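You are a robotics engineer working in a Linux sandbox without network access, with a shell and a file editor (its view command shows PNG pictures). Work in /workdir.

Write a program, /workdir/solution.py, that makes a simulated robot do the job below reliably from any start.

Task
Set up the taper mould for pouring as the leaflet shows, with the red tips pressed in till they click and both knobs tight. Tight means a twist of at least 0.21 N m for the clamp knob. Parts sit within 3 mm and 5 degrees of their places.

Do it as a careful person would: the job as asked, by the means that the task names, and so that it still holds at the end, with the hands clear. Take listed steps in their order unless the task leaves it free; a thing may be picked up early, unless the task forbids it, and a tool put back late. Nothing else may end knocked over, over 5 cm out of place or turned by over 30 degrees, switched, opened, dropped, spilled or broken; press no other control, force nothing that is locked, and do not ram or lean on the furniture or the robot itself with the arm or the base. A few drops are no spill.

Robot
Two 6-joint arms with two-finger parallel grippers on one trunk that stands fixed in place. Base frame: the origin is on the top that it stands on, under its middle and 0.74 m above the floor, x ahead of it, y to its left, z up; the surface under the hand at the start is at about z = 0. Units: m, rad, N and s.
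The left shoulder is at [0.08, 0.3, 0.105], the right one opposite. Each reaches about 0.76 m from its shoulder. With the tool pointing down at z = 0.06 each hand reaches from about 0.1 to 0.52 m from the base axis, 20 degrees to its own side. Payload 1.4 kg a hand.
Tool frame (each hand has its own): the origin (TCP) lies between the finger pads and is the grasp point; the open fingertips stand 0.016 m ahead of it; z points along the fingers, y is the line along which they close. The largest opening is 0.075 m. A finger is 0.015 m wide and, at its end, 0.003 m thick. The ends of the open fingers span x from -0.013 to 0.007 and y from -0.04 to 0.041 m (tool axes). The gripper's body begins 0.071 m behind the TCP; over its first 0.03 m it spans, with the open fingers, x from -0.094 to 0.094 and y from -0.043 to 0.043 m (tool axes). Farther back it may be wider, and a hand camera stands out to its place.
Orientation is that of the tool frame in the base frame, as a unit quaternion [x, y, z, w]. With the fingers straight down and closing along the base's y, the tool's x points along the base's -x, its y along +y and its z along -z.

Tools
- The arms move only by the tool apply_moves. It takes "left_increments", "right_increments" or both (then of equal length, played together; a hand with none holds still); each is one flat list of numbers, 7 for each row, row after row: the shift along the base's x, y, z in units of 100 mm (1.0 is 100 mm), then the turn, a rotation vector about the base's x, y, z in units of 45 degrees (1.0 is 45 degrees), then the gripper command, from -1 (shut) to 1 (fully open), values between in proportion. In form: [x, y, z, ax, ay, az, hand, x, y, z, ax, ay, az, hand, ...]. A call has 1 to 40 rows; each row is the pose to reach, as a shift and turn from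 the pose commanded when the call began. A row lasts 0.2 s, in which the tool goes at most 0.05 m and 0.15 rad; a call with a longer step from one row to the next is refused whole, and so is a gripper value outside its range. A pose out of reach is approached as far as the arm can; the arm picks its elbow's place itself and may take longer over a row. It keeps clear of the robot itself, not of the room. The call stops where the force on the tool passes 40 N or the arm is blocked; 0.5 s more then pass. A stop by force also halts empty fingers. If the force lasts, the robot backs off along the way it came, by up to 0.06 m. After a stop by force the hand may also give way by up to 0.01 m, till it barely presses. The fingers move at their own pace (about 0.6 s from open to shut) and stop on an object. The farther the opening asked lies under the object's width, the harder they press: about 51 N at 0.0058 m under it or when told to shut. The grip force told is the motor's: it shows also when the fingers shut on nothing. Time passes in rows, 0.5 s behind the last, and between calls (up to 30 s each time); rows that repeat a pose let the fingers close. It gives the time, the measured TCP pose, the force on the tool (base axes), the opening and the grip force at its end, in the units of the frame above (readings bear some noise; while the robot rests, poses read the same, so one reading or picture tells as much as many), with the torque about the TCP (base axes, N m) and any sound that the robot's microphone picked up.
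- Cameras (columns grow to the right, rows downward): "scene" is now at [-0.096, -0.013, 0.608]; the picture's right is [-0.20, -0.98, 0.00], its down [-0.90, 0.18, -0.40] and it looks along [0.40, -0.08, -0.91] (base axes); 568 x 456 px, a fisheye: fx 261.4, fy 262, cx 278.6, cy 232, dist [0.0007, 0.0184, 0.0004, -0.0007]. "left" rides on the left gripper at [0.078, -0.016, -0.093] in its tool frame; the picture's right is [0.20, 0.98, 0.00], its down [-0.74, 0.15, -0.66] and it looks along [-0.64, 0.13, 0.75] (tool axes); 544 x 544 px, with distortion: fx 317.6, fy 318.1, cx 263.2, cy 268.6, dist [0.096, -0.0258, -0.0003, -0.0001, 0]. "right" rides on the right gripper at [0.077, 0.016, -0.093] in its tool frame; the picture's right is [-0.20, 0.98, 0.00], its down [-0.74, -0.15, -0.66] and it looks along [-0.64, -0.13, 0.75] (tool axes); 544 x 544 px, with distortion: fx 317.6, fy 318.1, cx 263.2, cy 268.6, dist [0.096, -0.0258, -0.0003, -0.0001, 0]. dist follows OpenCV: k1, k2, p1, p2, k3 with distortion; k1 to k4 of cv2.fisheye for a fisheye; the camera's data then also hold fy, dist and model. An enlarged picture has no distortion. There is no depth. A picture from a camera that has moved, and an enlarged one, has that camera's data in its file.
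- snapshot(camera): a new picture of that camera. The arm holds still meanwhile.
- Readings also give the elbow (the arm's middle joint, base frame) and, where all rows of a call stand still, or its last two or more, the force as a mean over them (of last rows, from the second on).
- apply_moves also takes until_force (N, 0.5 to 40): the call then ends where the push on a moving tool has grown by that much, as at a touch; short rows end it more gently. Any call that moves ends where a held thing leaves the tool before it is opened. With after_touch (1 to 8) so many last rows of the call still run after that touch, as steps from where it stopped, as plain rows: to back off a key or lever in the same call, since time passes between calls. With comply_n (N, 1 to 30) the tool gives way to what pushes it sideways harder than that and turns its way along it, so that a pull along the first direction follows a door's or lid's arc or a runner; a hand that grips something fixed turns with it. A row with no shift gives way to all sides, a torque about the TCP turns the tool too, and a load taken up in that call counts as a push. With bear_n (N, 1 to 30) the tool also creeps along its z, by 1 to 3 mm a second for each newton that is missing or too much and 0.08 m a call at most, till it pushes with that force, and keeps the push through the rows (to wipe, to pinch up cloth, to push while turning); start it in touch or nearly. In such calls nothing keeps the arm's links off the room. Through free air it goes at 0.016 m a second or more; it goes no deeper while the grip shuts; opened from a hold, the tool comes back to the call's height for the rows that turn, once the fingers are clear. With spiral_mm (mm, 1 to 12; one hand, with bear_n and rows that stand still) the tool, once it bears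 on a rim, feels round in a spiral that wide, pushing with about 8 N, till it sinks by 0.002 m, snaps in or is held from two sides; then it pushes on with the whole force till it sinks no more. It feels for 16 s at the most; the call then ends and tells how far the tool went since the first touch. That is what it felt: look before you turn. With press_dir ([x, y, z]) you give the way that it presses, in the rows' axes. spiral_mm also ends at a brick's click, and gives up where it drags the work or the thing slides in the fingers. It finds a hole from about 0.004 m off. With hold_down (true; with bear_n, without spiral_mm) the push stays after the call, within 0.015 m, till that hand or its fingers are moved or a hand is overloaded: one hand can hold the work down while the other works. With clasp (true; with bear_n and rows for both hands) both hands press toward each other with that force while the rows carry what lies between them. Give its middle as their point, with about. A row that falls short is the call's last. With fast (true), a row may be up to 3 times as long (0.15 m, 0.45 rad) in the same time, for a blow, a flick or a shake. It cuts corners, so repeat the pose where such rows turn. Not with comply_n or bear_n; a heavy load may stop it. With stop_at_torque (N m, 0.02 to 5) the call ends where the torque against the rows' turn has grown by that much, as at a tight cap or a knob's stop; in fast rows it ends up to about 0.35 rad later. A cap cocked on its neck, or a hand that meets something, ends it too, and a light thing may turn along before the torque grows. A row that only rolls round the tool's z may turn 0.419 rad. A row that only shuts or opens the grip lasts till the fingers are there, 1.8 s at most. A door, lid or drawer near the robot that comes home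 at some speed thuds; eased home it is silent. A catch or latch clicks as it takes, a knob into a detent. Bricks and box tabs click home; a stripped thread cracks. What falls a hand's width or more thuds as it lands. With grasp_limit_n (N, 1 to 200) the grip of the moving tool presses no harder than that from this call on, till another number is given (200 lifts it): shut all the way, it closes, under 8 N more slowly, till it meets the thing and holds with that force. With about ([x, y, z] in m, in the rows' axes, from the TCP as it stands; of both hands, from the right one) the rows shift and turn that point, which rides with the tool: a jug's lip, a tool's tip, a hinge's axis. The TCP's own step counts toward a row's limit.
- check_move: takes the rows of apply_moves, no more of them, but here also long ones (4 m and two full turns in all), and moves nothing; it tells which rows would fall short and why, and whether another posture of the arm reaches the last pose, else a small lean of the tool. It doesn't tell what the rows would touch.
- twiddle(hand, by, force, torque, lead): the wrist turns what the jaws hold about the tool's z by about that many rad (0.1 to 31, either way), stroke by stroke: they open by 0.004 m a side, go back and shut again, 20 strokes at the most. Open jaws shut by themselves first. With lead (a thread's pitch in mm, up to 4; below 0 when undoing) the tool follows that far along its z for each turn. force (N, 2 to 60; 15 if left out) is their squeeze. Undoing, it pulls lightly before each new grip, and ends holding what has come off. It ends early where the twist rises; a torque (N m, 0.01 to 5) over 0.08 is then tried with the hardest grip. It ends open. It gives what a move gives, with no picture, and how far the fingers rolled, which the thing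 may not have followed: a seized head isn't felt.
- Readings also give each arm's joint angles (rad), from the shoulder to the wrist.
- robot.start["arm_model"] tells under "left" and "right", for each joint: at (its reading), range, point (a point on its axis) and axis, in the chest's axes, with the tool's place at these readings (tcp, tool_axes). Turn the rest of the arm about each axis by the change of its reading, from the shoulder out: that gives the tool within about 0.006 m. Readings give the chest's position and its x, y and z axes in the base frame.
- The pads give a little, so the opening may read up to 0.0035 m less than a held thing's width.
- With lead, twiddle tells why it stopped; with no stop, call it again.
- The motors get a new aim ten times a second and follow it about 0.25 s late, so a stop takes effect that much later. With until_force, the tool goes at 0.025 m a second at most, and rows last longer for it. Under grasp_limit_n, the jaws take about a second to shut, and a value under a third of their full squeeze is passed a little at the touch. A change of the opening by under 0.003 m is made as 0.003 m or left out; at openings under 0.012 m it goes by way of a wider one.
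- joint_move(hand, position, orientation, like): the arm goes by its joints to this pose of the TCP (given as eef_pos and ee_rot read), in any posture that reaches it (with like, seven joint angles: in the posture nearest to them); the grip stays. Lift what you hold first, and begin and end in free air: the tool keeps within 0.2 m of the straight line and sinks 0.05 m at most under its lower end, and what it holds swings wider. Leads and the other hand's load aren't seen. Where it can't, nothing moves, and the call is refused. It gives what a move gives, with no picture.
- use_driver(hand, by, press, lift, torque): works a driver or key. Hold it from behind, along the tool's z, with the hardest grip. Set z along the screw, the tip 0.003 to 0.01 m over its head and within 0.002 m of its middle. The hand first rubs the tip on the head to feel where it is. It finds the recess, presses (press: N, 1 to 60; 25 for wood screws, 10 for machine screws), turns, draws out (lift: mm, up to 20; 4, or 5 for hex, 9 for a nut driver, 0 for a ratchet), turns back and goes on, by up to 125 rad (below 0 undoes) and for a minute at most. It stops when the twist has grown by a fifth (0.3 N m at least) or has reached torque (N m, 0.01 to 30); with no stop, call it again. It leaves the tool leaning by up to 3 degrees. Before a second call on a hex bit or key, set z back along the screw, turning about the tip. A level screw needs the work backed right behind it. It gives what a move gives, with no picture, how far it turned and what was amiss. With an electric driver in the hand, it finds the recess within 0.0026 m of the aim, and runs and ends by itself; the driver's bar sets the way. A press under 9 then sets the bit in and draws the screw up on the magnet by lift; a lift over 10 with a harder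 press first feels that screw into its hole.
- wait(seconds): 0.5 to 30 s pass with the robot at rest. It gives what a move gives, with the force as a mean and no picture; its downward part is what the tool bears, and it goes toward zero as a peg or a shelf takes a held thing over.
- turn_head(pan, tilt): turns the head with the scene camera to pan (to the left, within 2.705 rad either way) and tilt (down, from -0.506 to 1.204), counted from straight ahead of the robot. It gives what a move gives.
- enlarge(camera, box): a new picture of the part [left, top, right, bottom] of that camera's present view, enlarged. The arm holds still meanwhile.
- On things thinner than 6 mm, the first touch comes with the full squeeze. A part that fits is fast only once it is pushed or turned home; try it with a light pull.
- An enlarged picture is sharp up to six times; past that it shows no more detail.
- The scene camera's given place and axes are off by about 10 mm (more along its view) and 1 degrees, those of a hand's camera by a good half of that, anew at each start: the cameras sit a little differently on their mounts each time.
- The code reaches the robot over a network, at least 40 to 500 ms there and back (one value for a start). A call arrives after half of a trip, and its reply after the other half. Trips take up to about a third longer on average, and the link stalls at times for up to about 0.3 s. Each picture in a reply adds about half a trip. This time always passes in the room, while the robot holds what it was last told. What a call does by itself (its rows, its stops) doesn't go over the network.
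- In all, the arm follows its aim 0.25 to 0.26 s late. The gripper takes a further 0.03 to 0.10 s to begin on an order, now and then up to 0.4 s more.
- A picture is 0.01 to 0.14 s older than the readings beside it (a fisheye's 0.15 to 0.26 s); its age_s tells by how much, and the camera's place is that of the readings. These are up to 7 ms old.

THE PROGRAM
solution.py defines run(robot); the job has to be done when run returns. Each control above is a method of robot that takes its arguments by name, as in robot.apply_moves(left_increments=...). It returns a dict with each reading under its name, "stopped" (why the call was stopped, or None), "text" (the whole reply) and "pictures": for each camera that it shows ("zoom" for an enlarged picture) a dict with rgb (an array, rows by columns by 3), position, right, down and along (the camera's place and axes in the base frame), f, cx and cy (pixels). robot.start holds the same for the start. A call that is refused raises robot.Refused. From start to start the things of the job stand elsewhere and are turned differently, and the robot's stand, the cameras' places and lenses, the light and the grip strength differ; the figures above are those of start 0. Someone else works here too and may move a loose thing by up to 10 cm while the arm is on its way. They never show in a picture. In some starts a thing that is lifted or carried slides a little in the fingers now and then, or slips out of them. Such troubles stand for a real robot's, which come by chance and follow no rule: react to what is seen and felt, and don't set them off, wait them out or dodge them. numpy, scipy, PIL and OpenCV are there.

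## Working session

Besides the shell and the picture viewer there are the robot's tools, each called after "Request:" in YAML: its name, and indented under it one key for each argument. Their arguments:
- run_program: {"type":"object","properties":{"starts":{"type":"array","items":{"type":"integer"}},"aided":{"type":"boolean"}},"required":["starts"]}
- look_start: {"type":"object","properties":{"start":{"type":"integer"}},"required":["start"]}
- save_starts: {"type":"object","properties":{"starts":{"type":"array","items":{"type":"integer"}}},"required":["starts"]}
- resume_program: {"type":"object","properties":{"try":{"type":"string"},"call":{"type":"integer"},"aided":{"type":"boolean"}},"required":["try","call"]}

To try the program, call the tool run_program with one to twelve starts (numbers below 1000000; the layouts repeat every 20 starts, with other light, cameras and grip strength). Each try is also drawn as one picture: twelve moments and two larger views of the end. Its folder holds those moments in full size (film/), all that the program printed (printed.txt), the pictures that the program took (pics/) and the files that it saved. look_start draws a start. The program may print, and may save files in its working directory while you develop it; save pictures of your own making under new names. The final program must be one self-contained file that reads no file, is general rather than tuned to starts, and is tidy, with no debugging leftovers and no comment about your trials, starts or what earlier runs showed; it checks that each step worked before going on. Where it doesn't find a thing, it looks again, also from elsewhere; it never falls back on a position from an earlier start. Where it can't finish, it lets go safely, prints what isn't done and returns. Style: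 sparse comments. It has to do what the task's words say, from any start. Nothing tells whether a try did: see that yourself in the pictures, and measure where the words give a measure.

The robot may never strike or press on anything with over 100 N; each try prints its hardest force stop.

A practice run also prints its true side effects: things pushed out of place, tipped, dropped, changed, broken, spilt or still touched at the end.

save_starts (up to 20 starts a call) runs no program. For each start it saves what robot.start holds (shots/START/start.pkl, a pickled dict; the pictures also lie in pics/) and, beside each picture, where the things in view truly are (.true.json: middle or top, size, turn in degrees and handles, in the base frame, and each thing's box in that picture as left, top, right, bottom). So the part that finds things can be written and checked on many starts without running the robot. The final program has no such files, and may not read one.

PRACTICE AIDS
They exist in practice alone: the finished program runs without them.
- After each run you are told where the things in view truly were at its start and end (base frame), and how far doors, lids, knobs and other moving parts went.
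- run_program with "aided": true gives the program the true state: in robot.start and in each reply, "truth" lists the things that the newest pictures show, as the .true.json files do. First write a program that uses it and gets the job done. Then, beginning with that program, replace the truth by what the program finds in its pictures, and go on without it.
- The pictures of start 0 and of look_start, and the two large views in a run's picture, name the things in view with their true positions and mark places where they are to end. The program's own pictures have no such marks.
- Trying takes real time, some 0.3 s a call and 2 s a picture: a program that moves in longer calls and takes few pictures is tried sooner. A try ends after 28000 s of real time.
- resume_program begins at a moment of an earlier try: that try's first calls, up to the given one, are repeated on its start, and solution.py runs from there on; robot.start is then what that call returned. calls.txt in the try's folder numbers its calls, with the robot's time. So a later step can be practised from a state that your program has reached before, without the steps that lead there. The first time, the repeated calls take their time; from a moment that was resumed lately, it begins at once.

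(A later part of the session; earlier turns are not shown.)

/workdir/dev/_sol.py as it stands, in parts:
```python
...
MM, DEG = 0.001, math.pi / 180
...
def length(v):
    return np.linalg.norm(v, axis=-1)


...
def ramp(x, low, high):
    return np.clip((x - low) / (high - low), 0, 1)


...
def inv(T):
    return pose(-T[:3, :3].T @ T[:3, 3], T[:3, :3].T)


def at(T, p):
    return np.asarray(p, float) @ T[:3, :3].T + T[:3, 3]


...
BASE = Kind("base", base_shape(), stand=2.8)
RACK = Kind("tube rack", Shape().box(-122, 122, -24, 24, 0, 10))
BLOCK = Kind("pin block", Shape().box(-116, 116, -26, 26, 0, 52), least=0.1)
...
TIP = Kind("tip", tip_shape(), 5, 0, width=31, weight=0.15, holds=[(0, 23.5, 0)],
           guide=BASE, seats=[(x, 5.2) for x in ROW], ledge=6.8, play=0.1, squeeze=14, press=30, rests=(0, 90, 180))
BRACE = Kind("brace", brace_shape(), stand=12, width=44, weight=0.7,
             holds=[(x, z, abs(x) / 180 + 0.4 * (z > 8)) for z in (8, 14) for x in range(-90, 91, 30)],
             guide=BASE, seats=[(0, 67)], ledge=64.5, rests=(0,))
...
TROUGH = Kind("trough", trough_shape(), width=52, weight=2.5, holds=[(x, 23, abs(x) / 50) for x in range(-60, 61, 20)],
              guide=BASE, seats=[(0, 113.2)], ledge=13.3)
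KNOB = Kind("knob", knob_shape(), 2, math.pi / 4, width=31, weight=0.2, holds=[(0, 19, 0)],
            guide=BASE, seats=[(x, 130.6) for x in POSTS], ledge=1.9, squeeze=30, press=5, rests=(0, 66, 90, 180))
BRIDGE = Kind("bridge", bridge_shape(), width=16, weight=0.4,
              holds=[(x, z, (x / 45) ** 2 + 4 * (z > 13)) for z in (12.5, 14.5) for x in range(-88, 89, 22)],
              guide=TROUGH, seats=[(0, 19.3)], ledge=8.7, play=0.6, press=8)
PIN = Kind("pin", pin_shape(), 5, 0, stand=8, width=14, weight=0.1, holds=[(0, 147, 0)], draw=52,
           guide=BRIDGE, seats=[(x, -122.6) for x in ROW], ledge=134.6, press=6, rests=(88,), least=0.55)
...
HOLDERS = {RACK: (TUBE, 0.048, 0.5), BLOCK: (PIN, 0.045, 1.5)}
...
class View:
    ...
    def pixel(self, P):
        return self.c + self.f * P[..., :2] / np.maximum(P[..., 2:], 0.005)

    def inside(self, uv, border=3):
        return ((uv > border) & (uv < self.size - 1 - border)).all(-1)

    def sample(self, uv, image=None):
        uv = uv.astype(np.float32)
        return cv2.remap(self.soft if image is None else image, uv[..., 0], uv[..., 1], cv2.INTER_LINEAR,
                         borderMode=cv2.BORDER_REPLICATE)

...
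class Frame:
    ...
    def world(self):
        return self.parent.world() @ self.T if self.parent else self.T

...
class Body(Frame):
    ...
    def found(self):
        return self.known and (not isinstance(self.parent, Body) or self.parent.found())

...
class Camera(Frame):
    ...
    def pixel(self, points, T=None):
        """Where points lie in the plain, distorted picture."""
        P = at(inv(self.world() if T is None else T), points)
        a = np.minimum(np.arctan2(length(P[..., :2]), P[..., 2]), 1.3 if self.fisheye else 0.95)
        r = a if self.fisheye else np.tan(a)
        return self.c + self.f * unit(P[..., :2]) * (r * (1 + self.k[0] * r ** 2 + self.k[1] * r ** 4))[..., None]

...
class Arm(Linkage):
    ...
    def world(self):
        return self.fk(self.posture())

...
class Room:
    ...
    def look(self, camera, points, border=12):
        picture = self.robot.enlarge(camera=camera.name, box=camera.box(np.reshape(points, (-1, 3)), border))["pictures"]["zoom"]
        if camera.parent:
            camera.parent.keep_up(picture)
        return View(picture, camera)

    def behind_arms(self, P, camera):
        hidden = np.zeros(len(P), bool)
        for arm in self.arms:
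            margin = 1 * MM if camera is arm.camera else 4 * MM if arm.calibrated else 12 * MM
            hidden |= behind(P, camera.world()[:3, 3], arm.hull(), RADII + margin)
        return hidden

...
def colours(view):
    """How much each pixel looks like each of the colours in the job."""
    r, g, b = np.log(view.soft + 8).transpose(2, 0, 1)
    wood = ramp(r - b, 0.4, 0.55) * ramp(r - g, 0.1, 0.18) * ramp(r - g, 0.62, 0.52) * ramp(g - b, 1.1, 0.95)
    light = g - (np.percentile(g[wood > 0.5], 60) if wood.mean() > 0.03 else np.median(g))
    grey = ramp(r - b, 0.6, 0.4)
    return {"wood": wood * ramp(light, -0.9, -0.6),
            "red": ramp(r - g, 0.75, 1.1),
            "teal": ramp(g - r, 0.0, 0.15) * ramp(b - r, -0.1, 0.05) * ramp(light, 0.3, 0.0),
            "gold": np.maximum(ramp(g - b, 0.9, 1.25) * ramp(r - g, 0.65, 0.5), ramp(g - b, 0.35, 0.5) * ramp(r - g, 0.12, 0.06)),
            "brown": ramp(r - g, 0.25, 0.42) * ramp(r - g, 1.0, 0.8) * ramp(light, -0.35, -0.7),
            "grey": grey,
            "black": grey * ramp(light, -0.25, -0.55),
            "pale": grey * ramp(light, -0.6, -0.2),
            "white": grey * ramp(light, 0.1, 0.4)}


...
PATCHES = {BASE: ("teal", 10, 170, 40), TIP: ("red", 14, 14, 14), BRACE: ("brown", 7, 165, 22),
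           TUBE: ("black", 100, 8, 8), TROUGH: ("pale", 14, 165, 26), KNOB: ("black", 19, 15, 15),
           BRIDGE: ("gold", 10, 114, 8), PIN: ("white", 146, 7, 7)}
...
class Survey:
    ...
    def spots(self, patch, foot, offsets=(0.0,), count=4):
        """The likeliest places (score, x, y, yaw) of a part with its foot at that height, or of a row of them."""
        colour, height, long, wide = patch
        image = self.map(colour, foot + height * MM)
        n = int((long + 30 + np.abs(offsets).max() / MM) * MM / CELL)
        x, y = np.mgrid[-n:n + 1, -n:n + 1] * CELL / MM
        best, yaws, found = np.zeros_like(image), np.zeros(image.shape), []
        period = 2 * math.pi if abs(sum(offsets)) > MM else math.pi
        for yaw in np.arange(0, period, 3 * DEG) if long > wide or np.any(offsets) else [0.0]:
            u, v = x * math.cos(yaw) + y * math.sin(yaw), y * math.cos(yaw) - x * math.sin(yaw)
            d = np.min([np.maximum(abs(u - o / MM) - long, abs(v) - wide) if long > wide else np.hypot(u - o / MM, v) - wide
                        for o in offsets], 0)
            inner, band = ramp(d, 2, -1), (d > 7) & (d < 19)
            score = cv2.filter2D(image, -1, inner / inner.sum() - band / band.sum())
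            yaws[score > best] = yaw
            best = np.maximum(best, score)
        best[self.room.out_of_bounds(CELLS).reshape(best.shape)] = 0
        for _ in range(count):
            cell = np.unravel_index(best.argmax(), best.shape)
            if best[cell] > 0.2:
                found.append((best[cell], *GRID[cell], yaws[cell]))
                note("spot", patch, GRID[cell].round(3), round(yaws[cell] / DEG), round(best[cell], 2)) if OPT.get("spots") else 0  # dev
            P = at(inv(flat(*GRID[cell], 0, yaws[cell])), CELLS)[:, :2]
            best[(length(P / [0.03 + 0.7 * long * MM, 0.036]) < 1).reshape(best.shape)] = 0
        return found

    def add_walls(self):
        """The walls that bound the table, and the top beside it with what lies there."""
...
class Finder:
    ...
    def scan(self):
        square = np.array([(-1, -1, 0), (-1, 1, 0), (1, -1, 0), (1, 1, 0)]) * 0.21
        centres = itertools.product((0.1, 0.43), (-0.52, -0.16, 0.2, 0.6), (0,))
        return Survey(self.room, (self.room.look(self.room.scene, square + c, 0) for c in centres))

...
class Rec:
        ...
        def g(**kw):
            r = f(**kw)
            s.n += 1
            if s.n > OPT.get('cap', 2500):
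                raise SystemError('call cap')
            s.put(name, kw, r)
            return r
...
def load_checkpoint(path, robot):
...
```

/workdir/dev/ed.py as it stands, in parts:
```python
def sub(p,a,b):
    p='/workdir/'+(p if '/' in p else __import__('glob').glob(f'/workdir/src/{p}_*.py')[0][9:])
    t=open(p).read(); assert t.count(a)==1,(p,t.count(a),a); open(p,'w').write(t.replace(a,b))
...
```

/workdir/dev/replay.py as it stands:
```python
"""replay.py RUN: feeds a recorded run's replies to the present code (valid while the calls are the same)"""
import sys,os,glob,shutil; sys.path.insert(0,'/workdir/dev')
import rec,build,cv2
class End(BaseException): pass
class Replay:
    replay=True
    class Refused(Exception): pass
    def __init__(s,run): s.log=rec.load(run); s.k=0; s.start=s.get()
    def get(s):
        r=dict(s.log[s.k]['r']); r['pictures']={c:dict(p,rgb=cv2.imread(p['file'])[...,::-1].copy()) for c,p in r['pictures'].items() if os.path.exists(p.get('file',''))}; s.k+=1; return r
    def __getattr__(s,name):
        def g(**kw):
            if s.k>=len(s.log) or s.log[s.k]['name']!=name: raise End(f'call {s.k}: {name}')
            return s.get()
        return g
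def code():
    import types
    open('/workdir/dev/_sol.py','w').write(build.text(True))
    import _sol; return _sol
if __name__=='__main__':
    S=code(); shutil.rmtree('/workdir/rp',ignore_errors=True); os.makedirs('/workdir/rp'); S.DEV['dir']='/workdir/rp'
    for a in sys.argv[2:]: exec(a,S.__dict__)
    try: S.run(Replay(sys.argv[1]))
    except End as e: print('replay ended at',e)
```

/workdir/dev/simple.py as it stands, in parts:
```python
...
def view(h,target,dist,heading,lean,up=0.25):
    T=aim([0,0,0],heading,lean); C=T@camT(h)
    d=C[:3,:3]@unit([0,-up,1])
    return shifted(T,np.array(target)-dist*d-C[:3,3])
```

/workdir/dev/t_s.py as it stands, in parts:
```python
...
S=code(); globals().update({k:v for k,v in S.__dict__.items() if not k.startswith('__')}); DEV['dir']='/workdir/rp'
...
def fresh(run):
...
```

View /workdir/m.png

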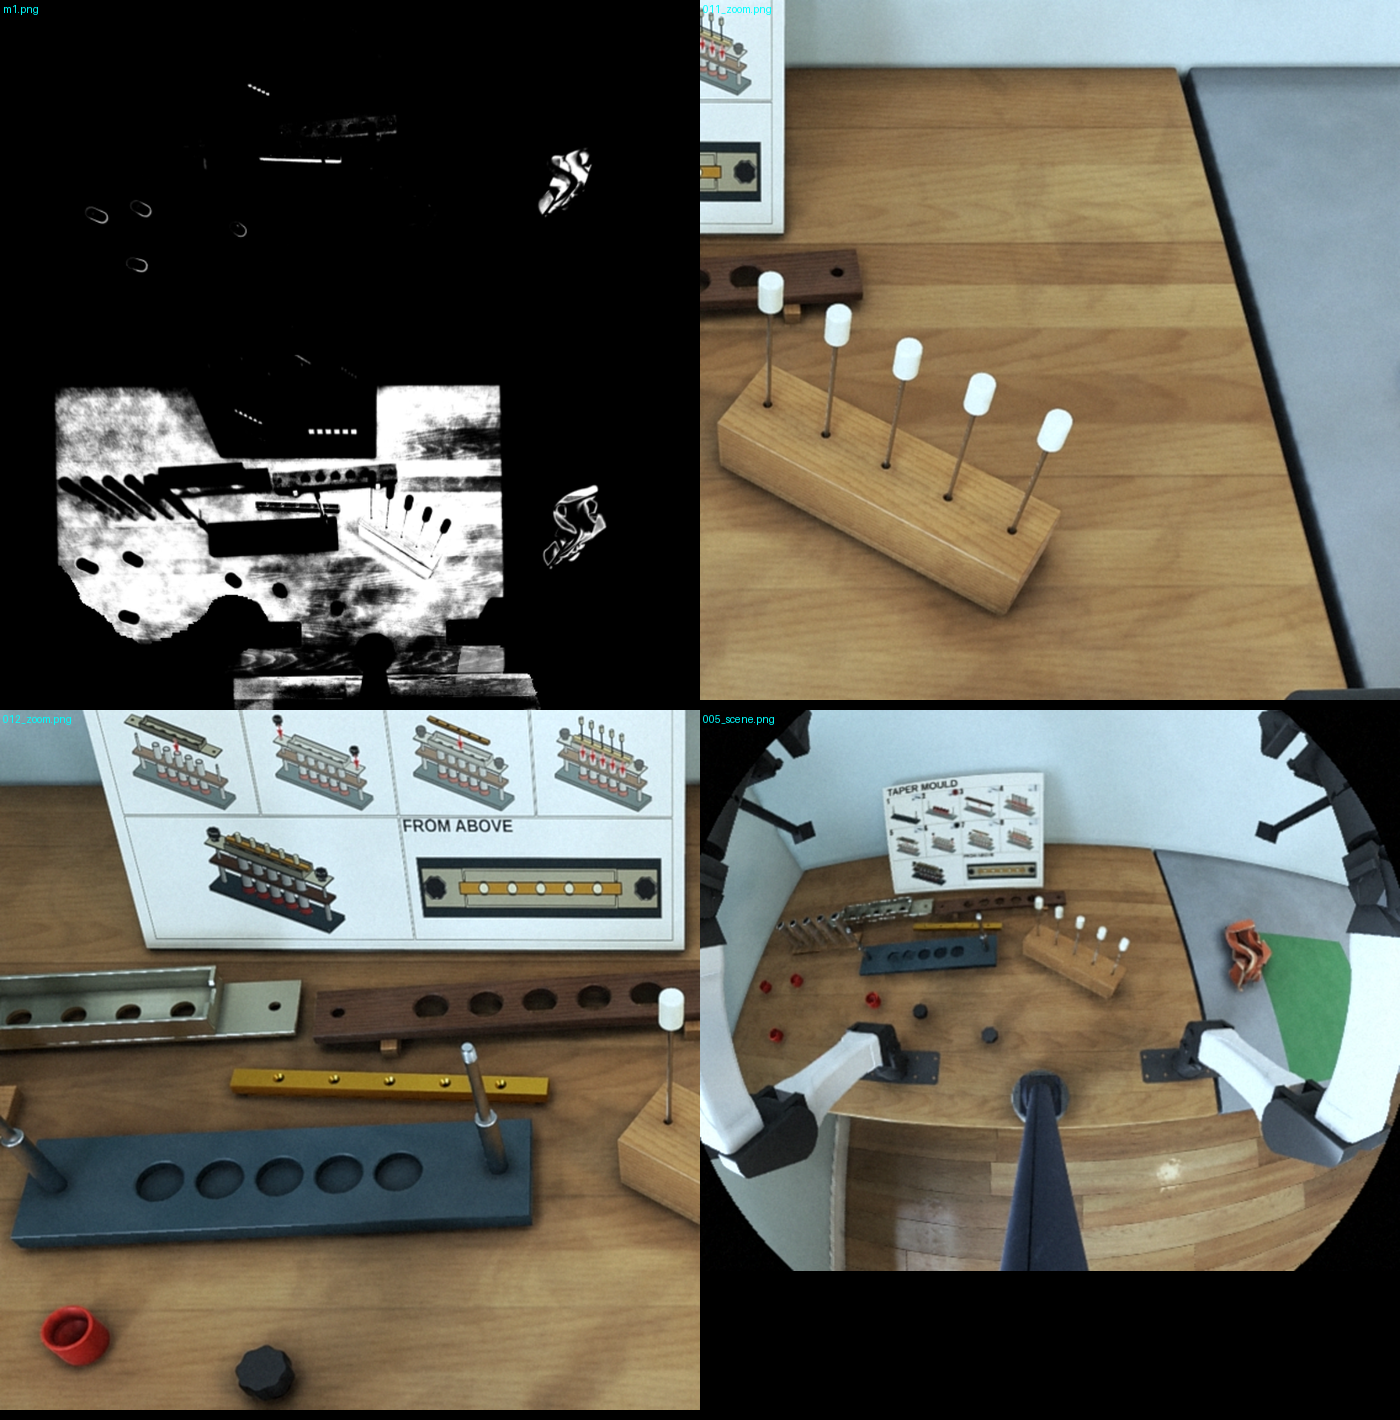

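Request:
save_starts:
  starts: [200,201,202,203,204,205,206,207,208,209,210,211,212,213,214,215,216,217,218,219]

```text
shots/200: start.pkl, pics/000_scene.true.json, pics/000_right.true.json, pics/000_left.true.json
shots/201: start.pkl, pics/000_scene.true.json, pics/000_right.true.json, pics/000_left.true.json
shots/202: start.pkl, pics/000_scene.true.json, pics/000_right.true.json, pics/000_left.true.json
shots/203: start.pkl, pics/000_scene.true.json, pics/000_right.true.json, pics/000_left.true.json
shots/204: start.pkl, pics/000_scene.true.json, pics/000_right.true.json, pics/000_left.true.json
shots/205: start.pkl, pics/000_scene.true.json, pics/000_right.true.json, pics/000_left.true.json
shots/206: start.pkl, pics/000_scene.true.json, pics/000_right.true.json, pics/000_left.true.json
shots/207: start.pkl, pics/000_scene.true.json, pics/000_right.true.json, pics/000_left.true.json
shots/208: start.pkl, pics/000_scene.true.json, pics/000_right.true.json, pics/000_left.true.json
shots/209: start.pkl, pics/000_scene.true.json, pics/000_right.true.json, pics/000_left.true.json
shots/210: start.pkl, pics/000_scene.true.json, pics/000_right.true.json, pics/000_left.true.json
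shots/211: start.pkl, pics/000_scene.true.json, pics/000_right.true.json, pics/000_left.true.json
shots/212: start.pkl, pics/000_scene.true.json, pics/000_right.true.json, pics/000_left.true.json
shots/213: start.pkl, pics/000_scene.true.json, pics/000_right.true.json, pics/000_left.true.json
shots/214: start.pkl, pics/000_scene.true.json, pics/000_right.true.json, pics/000_left.true.json
shots/215: start.pkl, pics/000_scene.true.json, pics/000_right.true.json, pics/000_left.true.json
shots/216: start.pkl, pics/000_scene.true.json, pics/000_right.true.json, pics/000_left.true.json
shots/217: start.pkl, pics/000_scene.true.json, pics/000_right.true.json, pics/000_left.true.json
shots/218: start.pkl, pics/000_scene.true.json, pics/000_right.true.json, pics/000_left.true.json
shots/219: start.pkl, pics/000_scene.true.json, pics/000_right.true.json, pics/000_left.true.json
```

```bash
cd /workdir; ls runs | awk -F_ '{print $1}' | uniq -c | tail -12 | tr '\n' ' '; ls shots | tr '\n' ' '; for r in 035 036 037 038 039; do ls -d runs/${r}_* | wc -l; ls runs/${r}_*/pics/011_zoom.png 2>/dev/null | wc -l; done | tr '\n' ' '; cat dev/views.py | head -30
```

```text
      7 028       1 029       1 030       1 031       8 032      12 033      12 034       1 035       1 036       1 037      12 038      12 039 0 1 10 11 12 13 14 15 16 17 18 19 2 200 201 202 203 204 205 206 207 208 209 210 211 212 213 214 215 216 217 218 219 3 4 5 6 7 8 9 1 0 1 0 1 0 12 12 12 12 import sys,pickle,glob,os,cv2,numpy as np,json
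def stream(p):
    f=open(p,'rb')
    while True:
        try: yield pickle.load(f)
        except EOFError: return
def pictures(run):
    """call number -> (file, meta)"""
    files=sorted(glob.glob(f'/workdir/runs/{run}/pics/*_zoom.png'),key=lambda p:int(os.path.basename(p).split('_')[0]))
    calls=[e for e in stream(f'/workdir/runs/{run}/log.pkl') if e['name']=='enlarge']
    return {e['n']:(p,e['r']['pictures']['zoom']) for e,p in zip(calls,files)}
class Cam:
    def __init__(s,lens): s.lens=lens
def views(run,kind,S,cams=('left','right','scene')):
    pics=pictures(run)
    for e in stream(f'/workdir/runs/{run}/fits.pkl'):
        if e['kind']==kind and e['cam'] in cams and e['n'] in pics:
            p,meta=pics[e['n']]
            v=S.View(dict(meta,rgb=cv2.imread(p)[...,::-1]),Cam(e['lens']))
            yield e,v
```

```bash
cd /workdir; for r in 028 032 033 034; do ls runs/${r}_*/pics/011_zoom.png 2>/dev/null | wc -l; done | tr '\n' ' '; cd dev; cat > t_c.py <<'EOF'
"""colour statistics of the parts in the first scan"""
from t_s import *
S.note=lambda *a:0; S.trace=lambda *a:0
def logc(v,P):
    uv=v.pixel(at(inv(v.camera.world()),P)); ok=v.inside(uv)&~room.behind_arms(P,v.camera)
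    return np.log(v.sample(uv[None])[0][ok]+8)
def ch(c): return np.stack([c[:,0]-c[:,1],c[:,1]-c[:,2],c[:,1]],1)
for run in sys.argv[1:]:
    try: job,emu=fresh(run)
    except Exception as e: print(run,'x',e); continue
    room=job.room
    cp=load_checkpoint(sorted(glob.glob(f'/workdir/runs/{run}/cp*.pkl'))[0],emu)
    room.scene.T=cp.room.scene.T; room.scene.lens=cp.room.scene.lens
    square = np.array([(-1, -1, 0), (-1, 1, 0), (1, -1, 0), (1, 1, 0)]) * 0.21
    vs=[room.look(room.scene,square+c,0) for c in itertools.product((0.1, 0.43), (-0.52, -0.16, 0.2, 0.6), (0,))]
    G=np.mgrid[0.05:0.5:0.01,-0.3:0.35:0.01,0:1].reshape(3,-1).T
    w=np.median(ch(np.vstack([logc(v,G) for v in vs])),0); out=[run[-3:],'wood %.2f %.2f %.2f'%tuple(w)]
    for kind in (BRACE,BASE,TIP,BRIDGE,TROUGH,KNOB,PIN):
        _,h,l,wd=PATCHES[kind]; cs=[]
        for b in cp.room.parts[kind]:
            if b.found():
                P=at(b.world(),np.mgrid[-.7*l:.7*l:12j,-.7*wd:.7*wd:6j,h:h+1].reshape(3,-1).T*MM); cs+=[logc(v,P) for v in vs]
        out.append(kind.name[:3]+(' %.2f %.2f %.2f'%tuple(np.median(ch(np.vstack(cs)),0)-w) if cs and len(np.vstack(cs)) else ' -'))
    print(*out,sep=' | ',flush=True)
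EOF
python3 t_c.py $(cd ../runs; ls -d 038_* 039_*) 2>&1 | cut -c1-200
```

```text
7 8 12 12 t80 | wood 0.37 0.50 4.63 | bra 0.06 -0.14 -0.32 | bas -0.50 -0.46 -0.14 | tip 0.99 -0.27 -1.39 | bri -0.09 0.75 0.51 | tro -0.31 -0.26 0.26 | kno -0.28 -0.41 -0.63 | pin -0.35 -0.38 0.87
t82 | wood 0.39 0.54 4.65 | bra 0.08 -0.14 -0.57 | bas -0.49 -0.47 -0.33 | tip 1.06 -0.28 -1.57 | bri -0.19 0.59 0.65 | tro -0.27 -0.23 -0.18 | kno -0.29 -0.43 -0.73 | pin -0.33 -0.43 0.79
t84 | wood 0.40 0.50 4.70 | bra 0.08 -0.13 -0.45 | bas -0.49 -0.46 -0.21 | tip 1.05 -0.23 -1.39 | bri -0.21 0.74 0.67 | tro -0.28 -0.24 -0.19 | kno -0.27 -0.40 -0.55 | pin -0.40 -0.48 0.87
t88 | wood 0.46 0.54 4.85 | bra 0.08 -0.15 -0.49 | bas -0.47 -0.46 -0.29 | tip 1.03 -0.24 -1.44 | bri -0.46 0.03 0.72 | tro -0.28 -0.25 -0.03 | kno -0.27 -0.41 -0.69 | pin -0.46 -0.53 0.72
t91 | wood 0.33 0.46 4.39 | bra 0.07 -0.13 -0.34 | bas -0.50 -0.45 -0.15 | tip 1.03 -0.27 -1.42 | bri -0.05 0.79 0.47 | tro -0.30 -0.24 0.12 | kno -0.30 -0.41 -0.53 | pin -0.32 -0.41 1.00
t92 | wood 0.40 0.54 4.55 | bra 0.06 -0.14 -0.38 | bas -0.51 -0.46 -0.18 | tip 1.01 -0.27 -1.43 | bri -0.05 0.78 0.37 | tro -0.28 -0.23 0.08 | kno -0.27 -0.39 -0.58 | pin -0.35 -0.43 0.93
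t93 | wood 0.31 0.44 4.72 | bra 0.07 -0.13 -0.44 | bas -0.48 -0.46 -0.18 | tip 1.03 -0.22 -1.47 | bri -0.00 0.77 0.25 | tro -0.25 -0.22 -0.09 | kno -0.27 -0.38 -0.32 | pin -0.30 -0.39 0.85
t94 | wood 0.30 0.44 4.76 | bra 0.07 -0.14 -0.45 | bas -0.49 -0.46 -0.24 | tip 1.02 -0.26 -1.47 | bri -0.02 0.79 0.27 | tro -0.27 -0.24 0.04 | kno -0.25 -0.40 -0.58 | pin -0.30 -0.44 0.81
t95 | wood 0.30 0.41 4.72 | bra 0.06 -0.13 -0.45 | bas -0.50 -0.46 -0.23 | tip 0.99 -0.23 -1.36 | bri 0.01 0.77 0.20 | tro -0.27 -0.22 0.19 | kno -0.28 -0.39 -0.50 | pin -0.30 -0.41 0.85
t97 | wood 0.33 0.44 4.76 | bra 0.08 -0.13 -0.53 | bas -0.47 -0.47 -0.22 | tip 1.04 -0.25 -1.55 | bri -0.03 0.80 0.29 | tro -0.26 -0.22 -0.32 | kno -0.28 -0.41 -0.67 | pin -0.31 -0.38 0.79
t98 | wood 0.32 0.46 4.63 | bra 0.07 -0.13 -0.47 | bas -0.48 -0.46 -0.18 | tip 1.05 -0.23 -1.45 | bri -0.04 0.78 0.40 | tro -0.28 -0.22 -0.21 | kno -0.27 -0.40 -0.50 | pin -0.32 -0.40 0.93
t99 | wood 0.28 0.41 4.81 | bra 0.07 -0.13 -0.64 | bas -0.52 -0.49 -0.47 | tip 1.08 -0.23 -1.44 | bri 0.01 0.76 0.04 | tro -0.26 -0.23 -0.33 | kno -0.28 -0.42 -0.82 | pin -0.27 -0.37 0.69
100 | wood 0.36 0.46 4.67 | bra 0.08 -0.12 -0.30 | bas -0.49 -0.47 -0.14 | tip 1.03 -0.24 -1.46 | bri -0.10 0.75 0.52 | tro -0.28 -0.22 0.30 | kno -0.25 -0.40 -0.72 | pin -0.30 -0.33 0.77
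101 | wood 0.36 0.52 4.59 | bra 0.08 -0.13 -0.46 | bas -0.48 -0.46 -0.19 | tip 1.05 -0.27 -1.45 | bri -0.03 0.80 0.32 | tro -0.26 -0.23 0.01 | kno -0.27 -0.40 -0.62 | pin -0.32 -0.42 0.80
103 | wood 0.34 0.42 4.72 | bra 0.03 -0.14 -0.61 | bas -0.52 -0.47 -0.40 | tip 0.99 -0.24 -1.51 | bri -0.03 0.77 0.36 | tro -0.30 -0.22 -0.11 | kno -0.30 -0.41 -0.68 | pin -0.34 -0.41 0.85
105 | wood 0.30 0.40 4.51 | bra 0.05 -0.14 -0.37 | bas -0.51 -0.46 -0.13 | tip 1.01 -0.25 -1.36 | bri -0.09 0.73 0.52 | tro -0.30 -0.24 0.38 | kno -0.27 -0.39 -0.45 | pin -0.33 -0.37 0.95
106 | wood 0.31 0.47 4.67 | bra 0.12 -0.13 -0.43 | bas -0.45 -0.47 -0.19 | tip 1.11 -0.25 -1.44 | bri -0.04 0.76 0.35 | tro -0.24 -0.25 0.10 | kno -0.24 -0.40 -0.65 | pin -0.29 -0.42 0.76
107 | wood 0.37 0.50 4.51 | bra 0.08 -0.13 -0.42 | bas -0.49 -0.47 -0.18 | tip 1.04 -0.28 -1.47 | bri -0.05 0.79 0.41 | tro -0.27 -0.24 0.14 | kno -0.28 -0.40 -0.55 | pin -0.34 -0.42 0.90
109 | wood 0.32 0.42 4.48 | bra 0.05 -0.13 -0.39 | bas -0.52 -0.46 -0.20 | tip 0.97 -0.26 -1.49 | bri 0.01 0.78 0.31 | tro -0.28 -0.21 0.16 | kno -0.30 -0.39 -0.62 | pin -0.32 -0.38 1.04
110 | wood 0.30 0.48 4.75 | bra 0.08 -0.14 -0.59 | bas -0.51 -0.49 -0.41 | tip 1.07 -0.25 -1.61 | bri 0.04 0.76 0.03 | tro -0.27 -0.22 -0.43 | kno -0.28 -0.41 -0.93 | pin -0.30 -0.44 0.77
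111 | wood 0.36 0.48 4.64 | bra 0.08 -0.13 -0.36 | bas -0.49 -0.45 -0.17 | tip 1.04 -0.25 -1.41 | bri -0.06 0.79 0.43 | tro -0.28 -0.23 0.07 | kno -0.26 -0.40 -0.59 | pin -0.33 -0.40 0.90
117 | wood 0.33 0.49 4.78 | bra 0.12 -0.13 -0.53 | bas -0.43 -0.47 -0.25 | tip 1.11 -0.22 -1.47 | bri -0.02 0.79 0.25 | tro -0.24 -0.23 -0.32 | kno -0.25 -0.42 -0.69 | pin -0.30 -0.42 0.69
118 | wood 0.38 0.48 4.58 | bra 0.10 -0.14 -0.47 | bas -0.46 -0.47 -0.23 | tip 1.10 -0.25 -1.50 | bri -0.04 0.77 0.34 | tro -0.26 -0.24 -0.29 | kno -0.24 -0.40 -0.50 | pin -0.35 -0.43 0.85
119 | wood 0.18 0.34 4.82 | bra - | bas -0.53 -0.49 -0.48 | tip 1.07 -0.22 -1.44 | bri 0.02 0.76 0.04 | tro -0.26 -0.23 -0.28 | kno -0.29 -0.42 -0.83 | pin -0.27 -0.34 0.72
```

```bash
cd /workdir/dev; cat > t_c2.py <<'EOF'
"""spot scores at the true places in the first scan: kind min-score/worst-rank"""
from t_s import *
S.note=lambda *a:0; S.trace=lambda *a:0
import pickle
res={}
for run in sys.argv[2:]:
    try:
        job,emu=fresh(run); room=job.room
        cp=load_checkpoint(sorted(glob.glob(f'/workdir/runs/{run}/cp*.pkl'))[0],emu) if run[:3]>='038' else None
    except Exception as e: print(run,'x',e); continue
    sv=job.finder.scan(); sv.add_walls(); out=[run[-3:]]
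    w=room.walls.solids
    for kind in (BRACE,BASE,TIP,BRIDGE,TROUGH,KNOB,BLOCK,RACK):
        body=room.parts[kind][0]
        if kind in HOLDERS:
            load=job.finder.load(body); sp=sv.spots(PATCHES[load[0].kind], load[0].kind.stand, [b.T[0, 3] for b in load], 3)
        else: sp=sv.spots(PATCHES[kind],kind.stand,count=9+kind.count)
        if cp:
            true=[b.world()[:2,3] for b in cp.room.parts[kind] if b.found()] or [np.array([.475,.097])]
            got=[next(((s[0],k) for k,s in enumerate(sp) if length(np.array(s[1:3])-t)<(0.05 if kind.long or kind in HOLDERS else .03)),(0,99)) for t in true]
            got=[g for g in got if g[1]<99] or got
            out.append('%s %.2f/%d'%(kind.name[:3] if kind not in HOLDERS else kind.name[-4:],min(g[0] for g in got),max(g[1] for g in got))+('!'*(len(true)-len(got))))
        else: out.append('%s %.2f'%(kind.name[:3] if kind not in HOLDERS else kind.name[-4:],sp[min(kind.count,len(sp))-1][0] if sp else 0))
    res[run]=out
    if sys.argv[1]=='v': print(*out,flush=True)
EOF
time python3 t_c2.py v $(cd ../runs; ls -d 038_* 039_*) 2>&1 | cut -c1-200
```

```text
t80 bra 0.51/0 bas 0.76/0 tip 0.90/4 bri 0.63/0 tro 0.64/0 kno 0.88/1 lock 0.82/0 rack 0.82/0
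t82 bra 0.62/0 bas 0.53/0 tip 0.54/4 bri 0.56/0 tro 0.49/1 kno 0.85/1 lock 0.86/0 rack 0.84/0
t84 bra 0.52/0 bas 0.57/0 tip 0.81/4 bri 0.75/0 tro 0.53/1 kno 0.92/1 lock 0.87/0 rack 0.83/0
t88 bra 0.52/0 bas 0.00/99 tip 0.61/4 bri 0.72/0 tro 0.42/2 kno 0.86/1 lock 0.87/0 rack 0.75/0
t91 bra 0.53/0 bas 0.92/0 tip 0.93/4 bri 0.66/0 tro 0.65/0 kno 0.93/1 lock 0.87/0 rack 0.88/0
t92 bra 0.55/0 bas 0.54/0 tip 0.93/3! bri 0.73/0 tro 0.41/1 kno 0.88/1 lock 0.87/0 rack 0.84/0
t93 bra 0.46/0 bas 0.95/0 tip 0.80/3! bri 0.71/0 tro 0.55/0 kno 0.60/4 lock 0.87/0 rack 0.86/0
t94 bra 0.50/0 bas 0.96/0 tip 0.82/4 bri 0.67/0 tro 0.54/0 kno 0.69/4 lock 0.87/0 rack 0.85/0
t95 bra 0.40/0 bas 0.97/0 tip 0.84/2!! bri 0.68/0 tro 0.55/0 kno 0.96/1 lock 0.87/0 rack 0.82/0
t97 bra 0.63/0 bas 0.85/0 tip 0.81/3! bri 0.65/0 tro 0.52/1 kno 0.91/1 lock 0.84/0 rack 0.82/0
t98 bra 0.31/0 bas 0.90/0 tip 0.80/3! bri 0.72/0 tro 0.62/0 kno 0.96/1 lock 0.77/0 rack 0.79/0
t99 bra 0.32/0 bas 0.98/0 tip 0.79/3! bri 0.59/0 tro 0.47/1 kno 0.82/1 lock 0.92/0 rack 0.83/0
100 bra 0.56/0 bas 0.82/0 tip 0.90/4 bri 0.64/0 tro 0.64/0 kno 0.86/1 lock 0.82/0 rack 0.70/0
101 bra 0.71/0 bas 0.77/0 tip 0.90/4 bri 0.70/0 tro 0.57/0 kno 0.93/1 lock 0.84/0 rack 0.82/0
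103 bra 0.40/0 bas 0.96/0 tip 0.28/5!! bri 0.65/0 tro 0.63/0 kno 0.82/1 lock 0.90/0 rack 0.81/0
105 bra 0.29/0 bas 0.95/0 tip 0.93/3!!! bri 0.56/0 tro 0.59/0 kno 0.00/99 lock 0.81/0 rack 0.87/0
106 bra 0.59/0 bas 0.85/0 tip 0.74/4 bri 0.69/0 tro 0.59/0 kno 0.92/1 lock 0.83/0 rack 0.86/0
107 bra 0.54/0 bas 0.67/0 tip 0.96/2!! bri 0.68/0 tro 0.59/0 kno 0.89/0! lock 0.79/0 rack 0.79/0
109 bra 0.35/0 bas 0.97/0 tip 0.87/4 bri 0.64/0 tro 0.65/0 kno 0.93/1 lock 0.81/0 rack 0.86/0
110 bra 0.37/0 bas 0.95/0 tip 0.79/4 bri 0.46/0 tro 0.62/0 kno 0.90/1 lock 0.90/0 rack 0.83/0
111 bra 0.55/0 bas 0.81/0 tip 0.92/4 bri 0.73/0 tro 0.62/0 kno 0.91/1 lock 0.85/0 rack 0.88/0
117 bra 0.67/0 bas 0.70/0 tip 0.80/3! bri 0.73/0 tro 0.50/1 kno 0.94/1 lock 0.81/0 rack 0.86/0
118 bra 0.46/0 bas 0.53/0 tip 0.80/3! bri 0.63/0 tro 0.56/0 kno 0.87/1 lock 0.79/0 rack 0.85/0
119 bra 0.00/99 bas 0.98/0 tip 0.78/3! bri 0.58/0 tro 0.38/1 kno 0.78/1 lock 0.91/0 rack 0.73/0
real	3m9.329s
user	4m9.571s
sys	0m3.889s
```

```bash
cd /workdir/dev; cat ed.py; python3 - <<'EOF'
from ed import *
sub('6','''    """How much each pixel looks like each of the colours in the job."""
    r, g, b = np.log(view.soft + 8).transpose(2, 0, 1)
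''','''    """How much each pixel looks like each of the colours in the job, with the table's wood as the standard."""
    r, g, b = np.log(view.soft + 8).transpose(2, 0, 1)
    warm = (r - g > 0.05) & (r - g < 0.7) & (g - b > 0.2) & (g - b < 0.8)
    if warm.mean() > 0.1:
        r, b = r + 0.34 - np.median((r - g)[warm]), b - 0.47 + np.median((g - b)[warm])
''')
sub('6','''ramp(g - r, 0.0, 0.15)''','''ramp(g - r, 0.0, 0.1)''')
sub('6','''"brown": ramp(r - g, 0.25, 0.42) * ramp(r - g, 1.0, 0.8) * ramp(light, -0.35, -0.7),''','''"brown": ramp(r - g, 0.22, 0.32) * ramp(r - g, 1.0, 0.8) * ramp(r + b - 2 * g, -0.06, 0.03) * ramp(light, -0.1, -0.4),''')
sub('6','if best[cell] > 0.2:','if best[cell] > 0.15:')
EOF
time python3 t_c2.py v $(cd ../runs; ls -d 038_start{80,88,93,98,99} 039_start{105,109,110,117,118,119}) 2>&1 | cut -c1-200
```

```text
def sub(p,a,b):
    p='/workdir/'+(p if '/' in p else __import__('glob').glob(f'/workdir/src/{p}_*.py')[0][9:])
    t=open(p).read(); assert t.count(a)==1,(p,t.count(a),a); open(p,'w').write(t.replace(a,b))
def cut(p,a,b,new):
    p='/workdir/'+(p if '/' in p else __import__('glob').glob(f'/workdir/src/{p}_*.py')[0][9:])
    t=open(p).read(); i=t.index(a); j=t.index(b,i) if b else len(t); open(p,'w').write(t[:i]+new+t[j:])
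t80 bra 0.89/0 bas 0.88/0 tip 0.90/4 bri 0.59/0 tro 0.64/0 kno 0.88/1 lock 0.82/0 rack 0.85/0
t88 bra 0.73/0 bas 0.93/0 tip 0.57/4 bri 0.73/0 tro 0.65/0 kno 0.91/1 lock 0.87/0 rack 0.86/0
t93 bra 0.82/0 bas 0.94/0 tip 0.80/3! bri 0.73/0 tro 0.56/0 kno 0.59/4 lock 0.87/0 rack 0.87/0
t98 bra 0.72/0 bas 0.91/0 tip 0.80/3! bri 0.73/0 tro 0.62/0 kno 0.94/1 lock 0.77/0 rack 0.79/0
t99 bra 0.83/0 bas 0.97/0 tip 0.80/3! bri 0.65/0 tro 0.49/1 kno 0.80/1 lock 0.92/0 rack 0.85/0
105 bra 0.89/0 bas 0.93/0 tip 0.96/1!!! bri 0.69/0 tro 0.58/0 kno 0.00/99 lock 0.81/0 rack 0.86/0
109 bra 0.88/0 bas 0.97/0 tip 0.87/4 bri 0.69/0 tro 0.66/0 kno 0.93/1 lock 0.81/0 rack 0.87/0
110 bra 0.80/0 bas 0.93/0 tip 0.79/4 bri 0.48/0 tro 0.62/0 kno 0.87/1 lock 0.90/0 rack 0.84/0
117 bra 0.80/0 bas 0.87/0 tip 0.80/3! bri 0.70/0 tro 0.51/1 kno 0.93/1 lock 0.81/0 rack 0.84/0
118 bra 0.74/0 bas 0.83/0 tip 0.80/3! bri 0.66/0 tro 0.58/0 kno 0.87/1 lock 0.79/0 rack 0.85/0
119 bra 0.82/0 bas 0.98/0 tip 0.41/4! bri 0.73/0 tro 0.54/1 kno 0.92/1 lock 0.91/0 rack 0.77/0
real	1m31.183s
user	1m59.426s
sys	0m2.034s
```

```bash
cd /workdir; cat src/2_parts*
```

```text
# ---------------------------------------------------------------- the parts

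# What marks the inner side of an edge, as weights on the relative change of red, green and blue.
CUES = np.array([(0, 0, 0), (0.58, 0.58, 0.58), (-0.58, -0.58, -0.58), (1, -0.8, -0.2), (-1, 0.2, 0.8),
                 (0.4, 0.6, -1)], np.float32)
ANY, LIGHT, DARK, RED, BLUE, GOLD = range(6)
FAR, NEAR = 1, -1
EDGE = np.dtype([("point", float, 3), ("along", float, 3), ("inward", float, 3), ("cue", int), ("weight", float),
                 ("side", int)])


def edge_points(points, along, inward, cue, weight, side=0):
    edges = np.zeros(len(points), EDGE)
    for name, value in zip(EDGE.names, (points * MM, along, inward, cue, weight, side)):
        edges[name] = value
    return edges


class Shape:
    """Edges and solids in a part's own frame, given in millimetres; z is up from its foot."""

    def __init__(self):
        self.edges, self.rods, self.solids = np.zeros(0, EDGE), [], []

    def add(self, *columns):
        self.edges = np.concatenate([self.edges, edge_points(*columns)])
        return self

    def line(self, a, b, inward, cue, weight=1.0, side=0):
        a, b = np.array(a, float), np.array(b, float)
        n = round(1.8 * math.sqrt(length(b - a)))
        return self.add(a + (b - a) * ((np.arange(n) + 0.5) / n)[:, None], unit(b - a), inward, cue, weight, side)

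    def frame(self, x, y, z, cue, weight=1.0, side=0):
        for s in (-1, 1):
            self.line((-x, s * y, z), (x, s * y, z), (0, -s, 0), cue, weight, side)
            self.line((s * x, -y, z), (s * x, y, z), (-s, 0, 0), cue, weight, side)
        return self

    def ring(self, x, z, r, cue, weight=1.0, side=0, lobes=0.0):
        n = 56 if lobes else 8 + round(1.6 * r)
        a = (np.arange(n) + 0.5) * 2 * math.pi / n
        out = np.stack([np.cos(a), np.sin(a), 0 * a], 1)
        P = (r - lobes * np.cos(8 * a))[:, None] * out + [x, 0, z]
        return self.add(P, unit(np.roll(P, -1, 0) - np.roll(P, 1, 0)), -out, cue, weight, side)

    def rod(self, x, z0, z1, r, cue, weight=1.0):
        """The two sides of an upright cylinder."""
        self.rods.append((x, np.linspace(z0, z1, 4 + round((z1 - z0) / 6))[1:-1], r, cue, weight))
        return self

    def box(self, x0, x1, y0, y1, z0, z1):
        low, high = np.array([x0, y0, z0]) * MM, np.array([x1, y1, z1]) * MM
        self.solids.append(((low + high) / 2, (high - low) / 2, False))
        return self

    def drum(self, x, z0, z1, r, y=0.0):
        self.solids.append((np.array([x, y, (z0 + z1) / 2]) * MM, np.array([r, r, (z1 - z0) / 2]) * MM, True))
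        return self

    def outline(self, eye):
        """The edges that face the eye."""
        rays = eye - self.edges["point"]
        facing = (rays * self.edges["inward"]).sum(1) * rays[:, 2]
        found = [self.edges[self.edges["side"] * facing >= 0]]
        for (x, zs, r, cue, weight), s in itertools.product(self.rods, (-1, 1)):
            d = eye[:2] / MM - [x, 0]
            a = math.atan2(d[1], d[0]) + s * math.acos(r / max(length(d), r))
            out = np.array([math.cos(a), math.sin(a), 0])
            found.append(edge_points(r * out + [x, 0, 0] + zs[:, None] * UP, UP, -out, cue, weight))
        return np.concatenate(found)

    def hides(self, P, eye, grow):
        """Which points have a solid, grown by that much, between them and the eye."""
        D = np.where(np.abs(eye - P) < 1e-9, 1e-9, eye - P)
        hidden = np.zeros(len(P), bool)
        for centre, half, drum in self.solids:
            a, b = (centre - half - grow - P) / D, (centre + half + grow - P) / D
            enter, leave = np.maximum(np.minimum(a, b).max(1), 0), np.minimum(np.maximum(a, b).min(1), 1)
            if drum:
                o, d = (P - centre)[:, :2], D[:, :2]
                nearest = np.clip(-(o * d).sum(1) / (d * d).sum(1), enter, leave)
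                leave = np.where(length(o + nearest[:, None] * d) < half[0] + grow, leave, -1)
            hidden |= enter < leave
        return hidden

    def distance(self, P):
        nearest = np.ones(len(P))
        for centre, half, drum in self.solids:
            d = np.abs(P - centre) - half
            if drum:
                d = np.stack([length((P - centre)[:, :2]) - half[0], d[:, 2]], 1)
            nearest = np.minimum(nearest, length(np.maximum(d, 0)) + np.minimum(d.max(1), 0))
        return nearest

    def bounds(self):
        return (np.min([centre - half for centre, half, _ in self.solids], 0),
                np.max([centre + half for centre, half, _ in self.solids], 0))

    def skin(self):
        """A few points on the solids' surfaces."""
        points = []
        for centre, half, drum in self.solids:
            steps = [np.linspace(-h, h, 2 + int(h / 0.012)) * (0.8 if drum and k < 2 else 1) for k, h in enumerate(half)]
            points += [centre + p for p in itertools.product(*steps)]
        return np.array(points)


ROW, POSTS = (-80, -40, 0, 40, 80), (-148, 148)


def base_shape():
    s = Shape().box(-170, 170, -40, 40, 0, 12).frame(170, 40, 11.6, BLUE, 1, FAR).frame(170, 40, 0.4, BLUE, 0.6, NEAR)
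    for x in POSTS:
        s.drum(x, 12, 66, 7).drum(x, 66, 132.5, 4).ring(x, 66, 7, LIGHT).rod(x, 14, 66, 7, ANY, 0.3)
        s.rod(x, 70, 122, 4, ANY, 0.3).rod(x, 123, 132, 4, LIGHT).ring(x, 132.5, 3, LIGHT, 1, FAR)
    for x in ROW:
        s.ring(x, 12, 16, DARK)
    return s


def tip_shape():
    s = Shape().drum(0, 0, 24, 15.1).rod(0, 1, 23, 15.1, RED).ring(0, 24, 13.1, DARK, 0.7, NEAR)
    return s.ring(0, 23.4, 15.1, RED, 1, FAR).ring(0, 23.4, 15.1, LIGHT, 0.5, NEAR).ring(0, 0.4, 15, RED, 0.7, NEAR)


def brace_shape():
    s = Shape().box(-165, 165, -21.7, 21.7, 0, 9).frame(165, 21.7, 8.8, ANY, 1, FAR)
    s.frame(165, 21.7, 8.8, LIGHT, 0.4, NEAR).frame(165, 21.7, 0.2, ANY, 0.4, NEAR)
    for x in POSTS:
        s.ring(x, 9, 4.6, DARK)
    for x in ROW:
        s.ring(x, 9, 12.5, DARK, 0.7)
    return s


def tube_shape():
    s = Shape().drum(0, 0, 99.2, 12).ring(0, 99.15, 12, LIGHT, 1, FAR).ring(0, 100, 9.55, DARK)
    return s.rod(0, 2, 96, 12, ANY, 0.3).ring(0, 0.8, 11.9, ANY, 0.3, NEAR)


def trough_shape():
    s = Shape().box(-165, 165, -26, 26, 6, 10).box(-96, 96, -16, 16, 0, 6)
    for k in (-1, 1):
        s.box(-108, 108, k * 24.5 - 1.5, k * 24.5 + 1.5, 10, 28).box(k * 106.5 - 1.5, k * 106.5 + 1.5, -26, 26, 10, 27)
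        s.line((k * 165, -26, 10), (k * 165, 26, 10), (-k, 0, 0), LIGHT).ring(k * 148, 10, 4.3, DARK)
        s.line((-108, k * 26, 27.8), (108, k * 26, 27.8), (0, -k, 0), LIGHT)
        s.line((-105, k * 23, 28), (105, k * 23, 28), (0, k, 0), LIGHT, 0.3)
        for y in (-26, 26):
            s.line((k * 110, y, 9.8), (k * 165, y, 9.8), (0, -y / 26, 0), LIGHT)
            s.line((k * 108, y, 11), (k * 108, y, 27), (-k, 0, 0), ANY, 0.4)
    for x in ROW:
        s.ring(x, 10, 9, DARK)
    return s


def knob_shape():
    s = Shape().drum(0, 12, 23, 15.3).drum(0, 23, 24.5, 13.5).drum(0, 0, 12, 9.9)
    s.rod(0, 12, 23, 16.06, DARK, 0.4).rod(0, 0, 12, 9.94, DARK).ring(0, 0, 9.94, DARK, 0.7, NEAR)
    s.ring(0, 25, 14.3, DARK, 1, FAR, 0.69).ring(0, 25, 14.3, ANY, 0.5, NEAR, 0.69)
    return s.ring(0, 12, 15.8, DARK, 0.6, NEAR, 0.61)


def bridge_shape():
    s = Shape().box(-114, 114, -8, 8, 0, 12).frame(114, 8, 12, GOLD, 1, FAR).frame(114, 8, 12, LIGHT, 1, NEAR)
    for x in ROW:
        s.ring(x, 12, 4.05, ANY, 0.7)
    return s


def pin_shape():
    s = Shape().drum(0, 134.6, 154, 7).drum(0, 0, 134.6, 1.4).rod(0, 135, 153, 7, ANY).rod(0, 0, 130, 1.4, ANY, 0.6)
    return s.ring(0, 153.7, 6.8, ANY, 1, FAR).ring(0, 134.8, 6.9, ANY, 1, NEAR)


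def robot_shape():
    s = Shape().drum(0, 0, 90, 55).drum(-15, 90, 330, 42).drum(-60, 330, 700, 75)
    for y in (-300, 300):
        s.box(22, 98, y - 102, y + 102, 0, 6).drum(60, 0, 140, 46, y)
    return s


class Kind:
    """A sort of part. Lengths come in mm.

    period: the turn after which it looks the same; stand: the height of its foot where it waits;
    holds: (x, z) of the places to grip it, and their drawback; draw: the lift that frees it; seats: (x, z)
    of its foot on its guide; ledge: the height over its seat at which it enters; play: how far it can shift there;
    squeeze and press: the grip and the push that it takes (N); rests: its tilts after a fall (degrees);
    least: the share of its edges that a picture has to show.
    """

    def __init__(self, name, shape, count=1, period=math.pi, stand=0, width=0, weight=0.0, holds=(), draw=12,
                 guide=None, seats=(), ledge=0, play=0.3, squeeze=45, press=12, rests=(), least=0.45):
        self.name, self.shape, self.count, self.period, self.weight = name, shape, count, period, weight
        self.stand, self.width, self.draw, self.ledge = stand * MM, width * MM, draw * MM, ledge * MM
        self.holds, self.seats = ([np.array([x, 0, z]) * MM for x, z, *_ in places] for places in (holds, seats))
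        self.drawbacks = [hold[2] for hold in holds]
        self.guide, self.long, self.play, self.squeeze, self.press = guide, period == math.pi, play, squeeze, press
        self.corners, self.skin = np.array(list(itertools.product(*zip(*shape.bounds())))), shape.skin()
        self.core, self.rests, self.least = shape.solids[0][0], [tilt * DEG for tilt in rests], least

    def resting(self, x, y, yaw, tilt=0.0, ground=0.0):
        """Its pose on the ground at that tilt, with its core over a point."""
        R = spin(2, yaw) @ spin(1, tilt)
        lowest = min(R[2] @ centre - np.abs(R[2]) @ half for centre, half, _ in self.shape.solids)
        return pose(np.r_[[x, y] - R[:2] @ self.core, ground - lowest], R)


BASE = Kind("base", base_shape(), stand=2.8)
RACK = Kind("tube rack", Shape().box(-122, 122, -24, 24, 0, 10))
BLOCK = Kind("pin block", Shape().box(-116, 116, -26, 26, 0, 52), least=0.1)
SHADOW = Kind("finished mould", Shape().box(-165, 165, -26, 26, 0, 120))
REST = Kind("brace rest", Shape().box(-121, -109, -32, 32, 0, 12).box(109, 121, -32, 32, 0, 12).box(-109, 109, -6, 6, 0, 4))
TIP = Kind("tip", tip_shape(), 5, 0, width=31, weight=0.15, holds=[(0, 23.5, 0)],
           guide=BASE, seats=[(x, 5.2) for x in ROW], ledge=6.8, play=0.1, squeeze=14, press=30, rests=(0, 90, 180))
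BRACE = Kind("brace", brace_shape(), stand=12, width=44, weight=0.7,
             holds=[(x, z, abs(x) / 180 + 0.4 * (z > 8)) for z in (8, 14) for x in range(-90, 91, 30)],
             guide=BASE, seats=[(0, 67)], ledge=64.5, rests=(0,))
TUBE = Kind("tube", tube_shape(), 5, 0, stand=10, width=24, weight=0.5, holds=[(0, 86, 0), (0, 76, 0.6)], draw=45,
            guide=BRACE, seats=[(x, -47.8) for x in ROW], ledge=56.8, squeeze=60, press=22, rests=(0, 90))
TROUGH = Kind("trough", trough_shape(), width=52, weight=2.5, holds=[(x, 23, abs(x) / 50) for x in range(-60, 61, 20)],
              guide=BASE, seats=[(0, 113.2)], ledge=13.3)
KNOB = Kind("knob", knob_shape(), 2, math.pi / 4, width=31, weight=0.2, holds=[(0, 19, 0)],
            guide=BASE, seats=[(x, 130.6) for x in POSTS], ledge=1.9, squeeze=30, press=5, rests=(0, 66, 90, 180))
BRIDGE = Kind("bridge", bridge_shape(), width=16, weight=0.4,
              holds=[(x, z, (x / 45) ** 2 + 4 * (z > 13)) for z in (12.5, 14.5) for x in range(-88, 89, 22)],
              guide=TROUGH, seats=[(0, 19.3)], ledge=8.7, play=0.6, press=8)
PIN = Kind("pin", pin_shape(), 5, 0, stand=8, width=14, weight=0.1, holds=[(0, 147, 0)], draw=52,
           guide=BRIDGE, seats=[(x, -122.6) for x in ROW], ledge=134.6, press=6, rests=(88,), least=0.55)
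ORDER = (TIP, BRACE, TUBE, TROUGH, KNOB, BRIDGE, PIN)
KINDS = (BASE, RACK, BLOCK, REST, SHADOW) + ORDER
# What waits in a holder, at what pitch, and how far it may lean there (degrees).
HOLDERS = {RACK: (TUBE, 0.048, 0.5), BLOCK: (PIN, 0.045, 1.5)}
```

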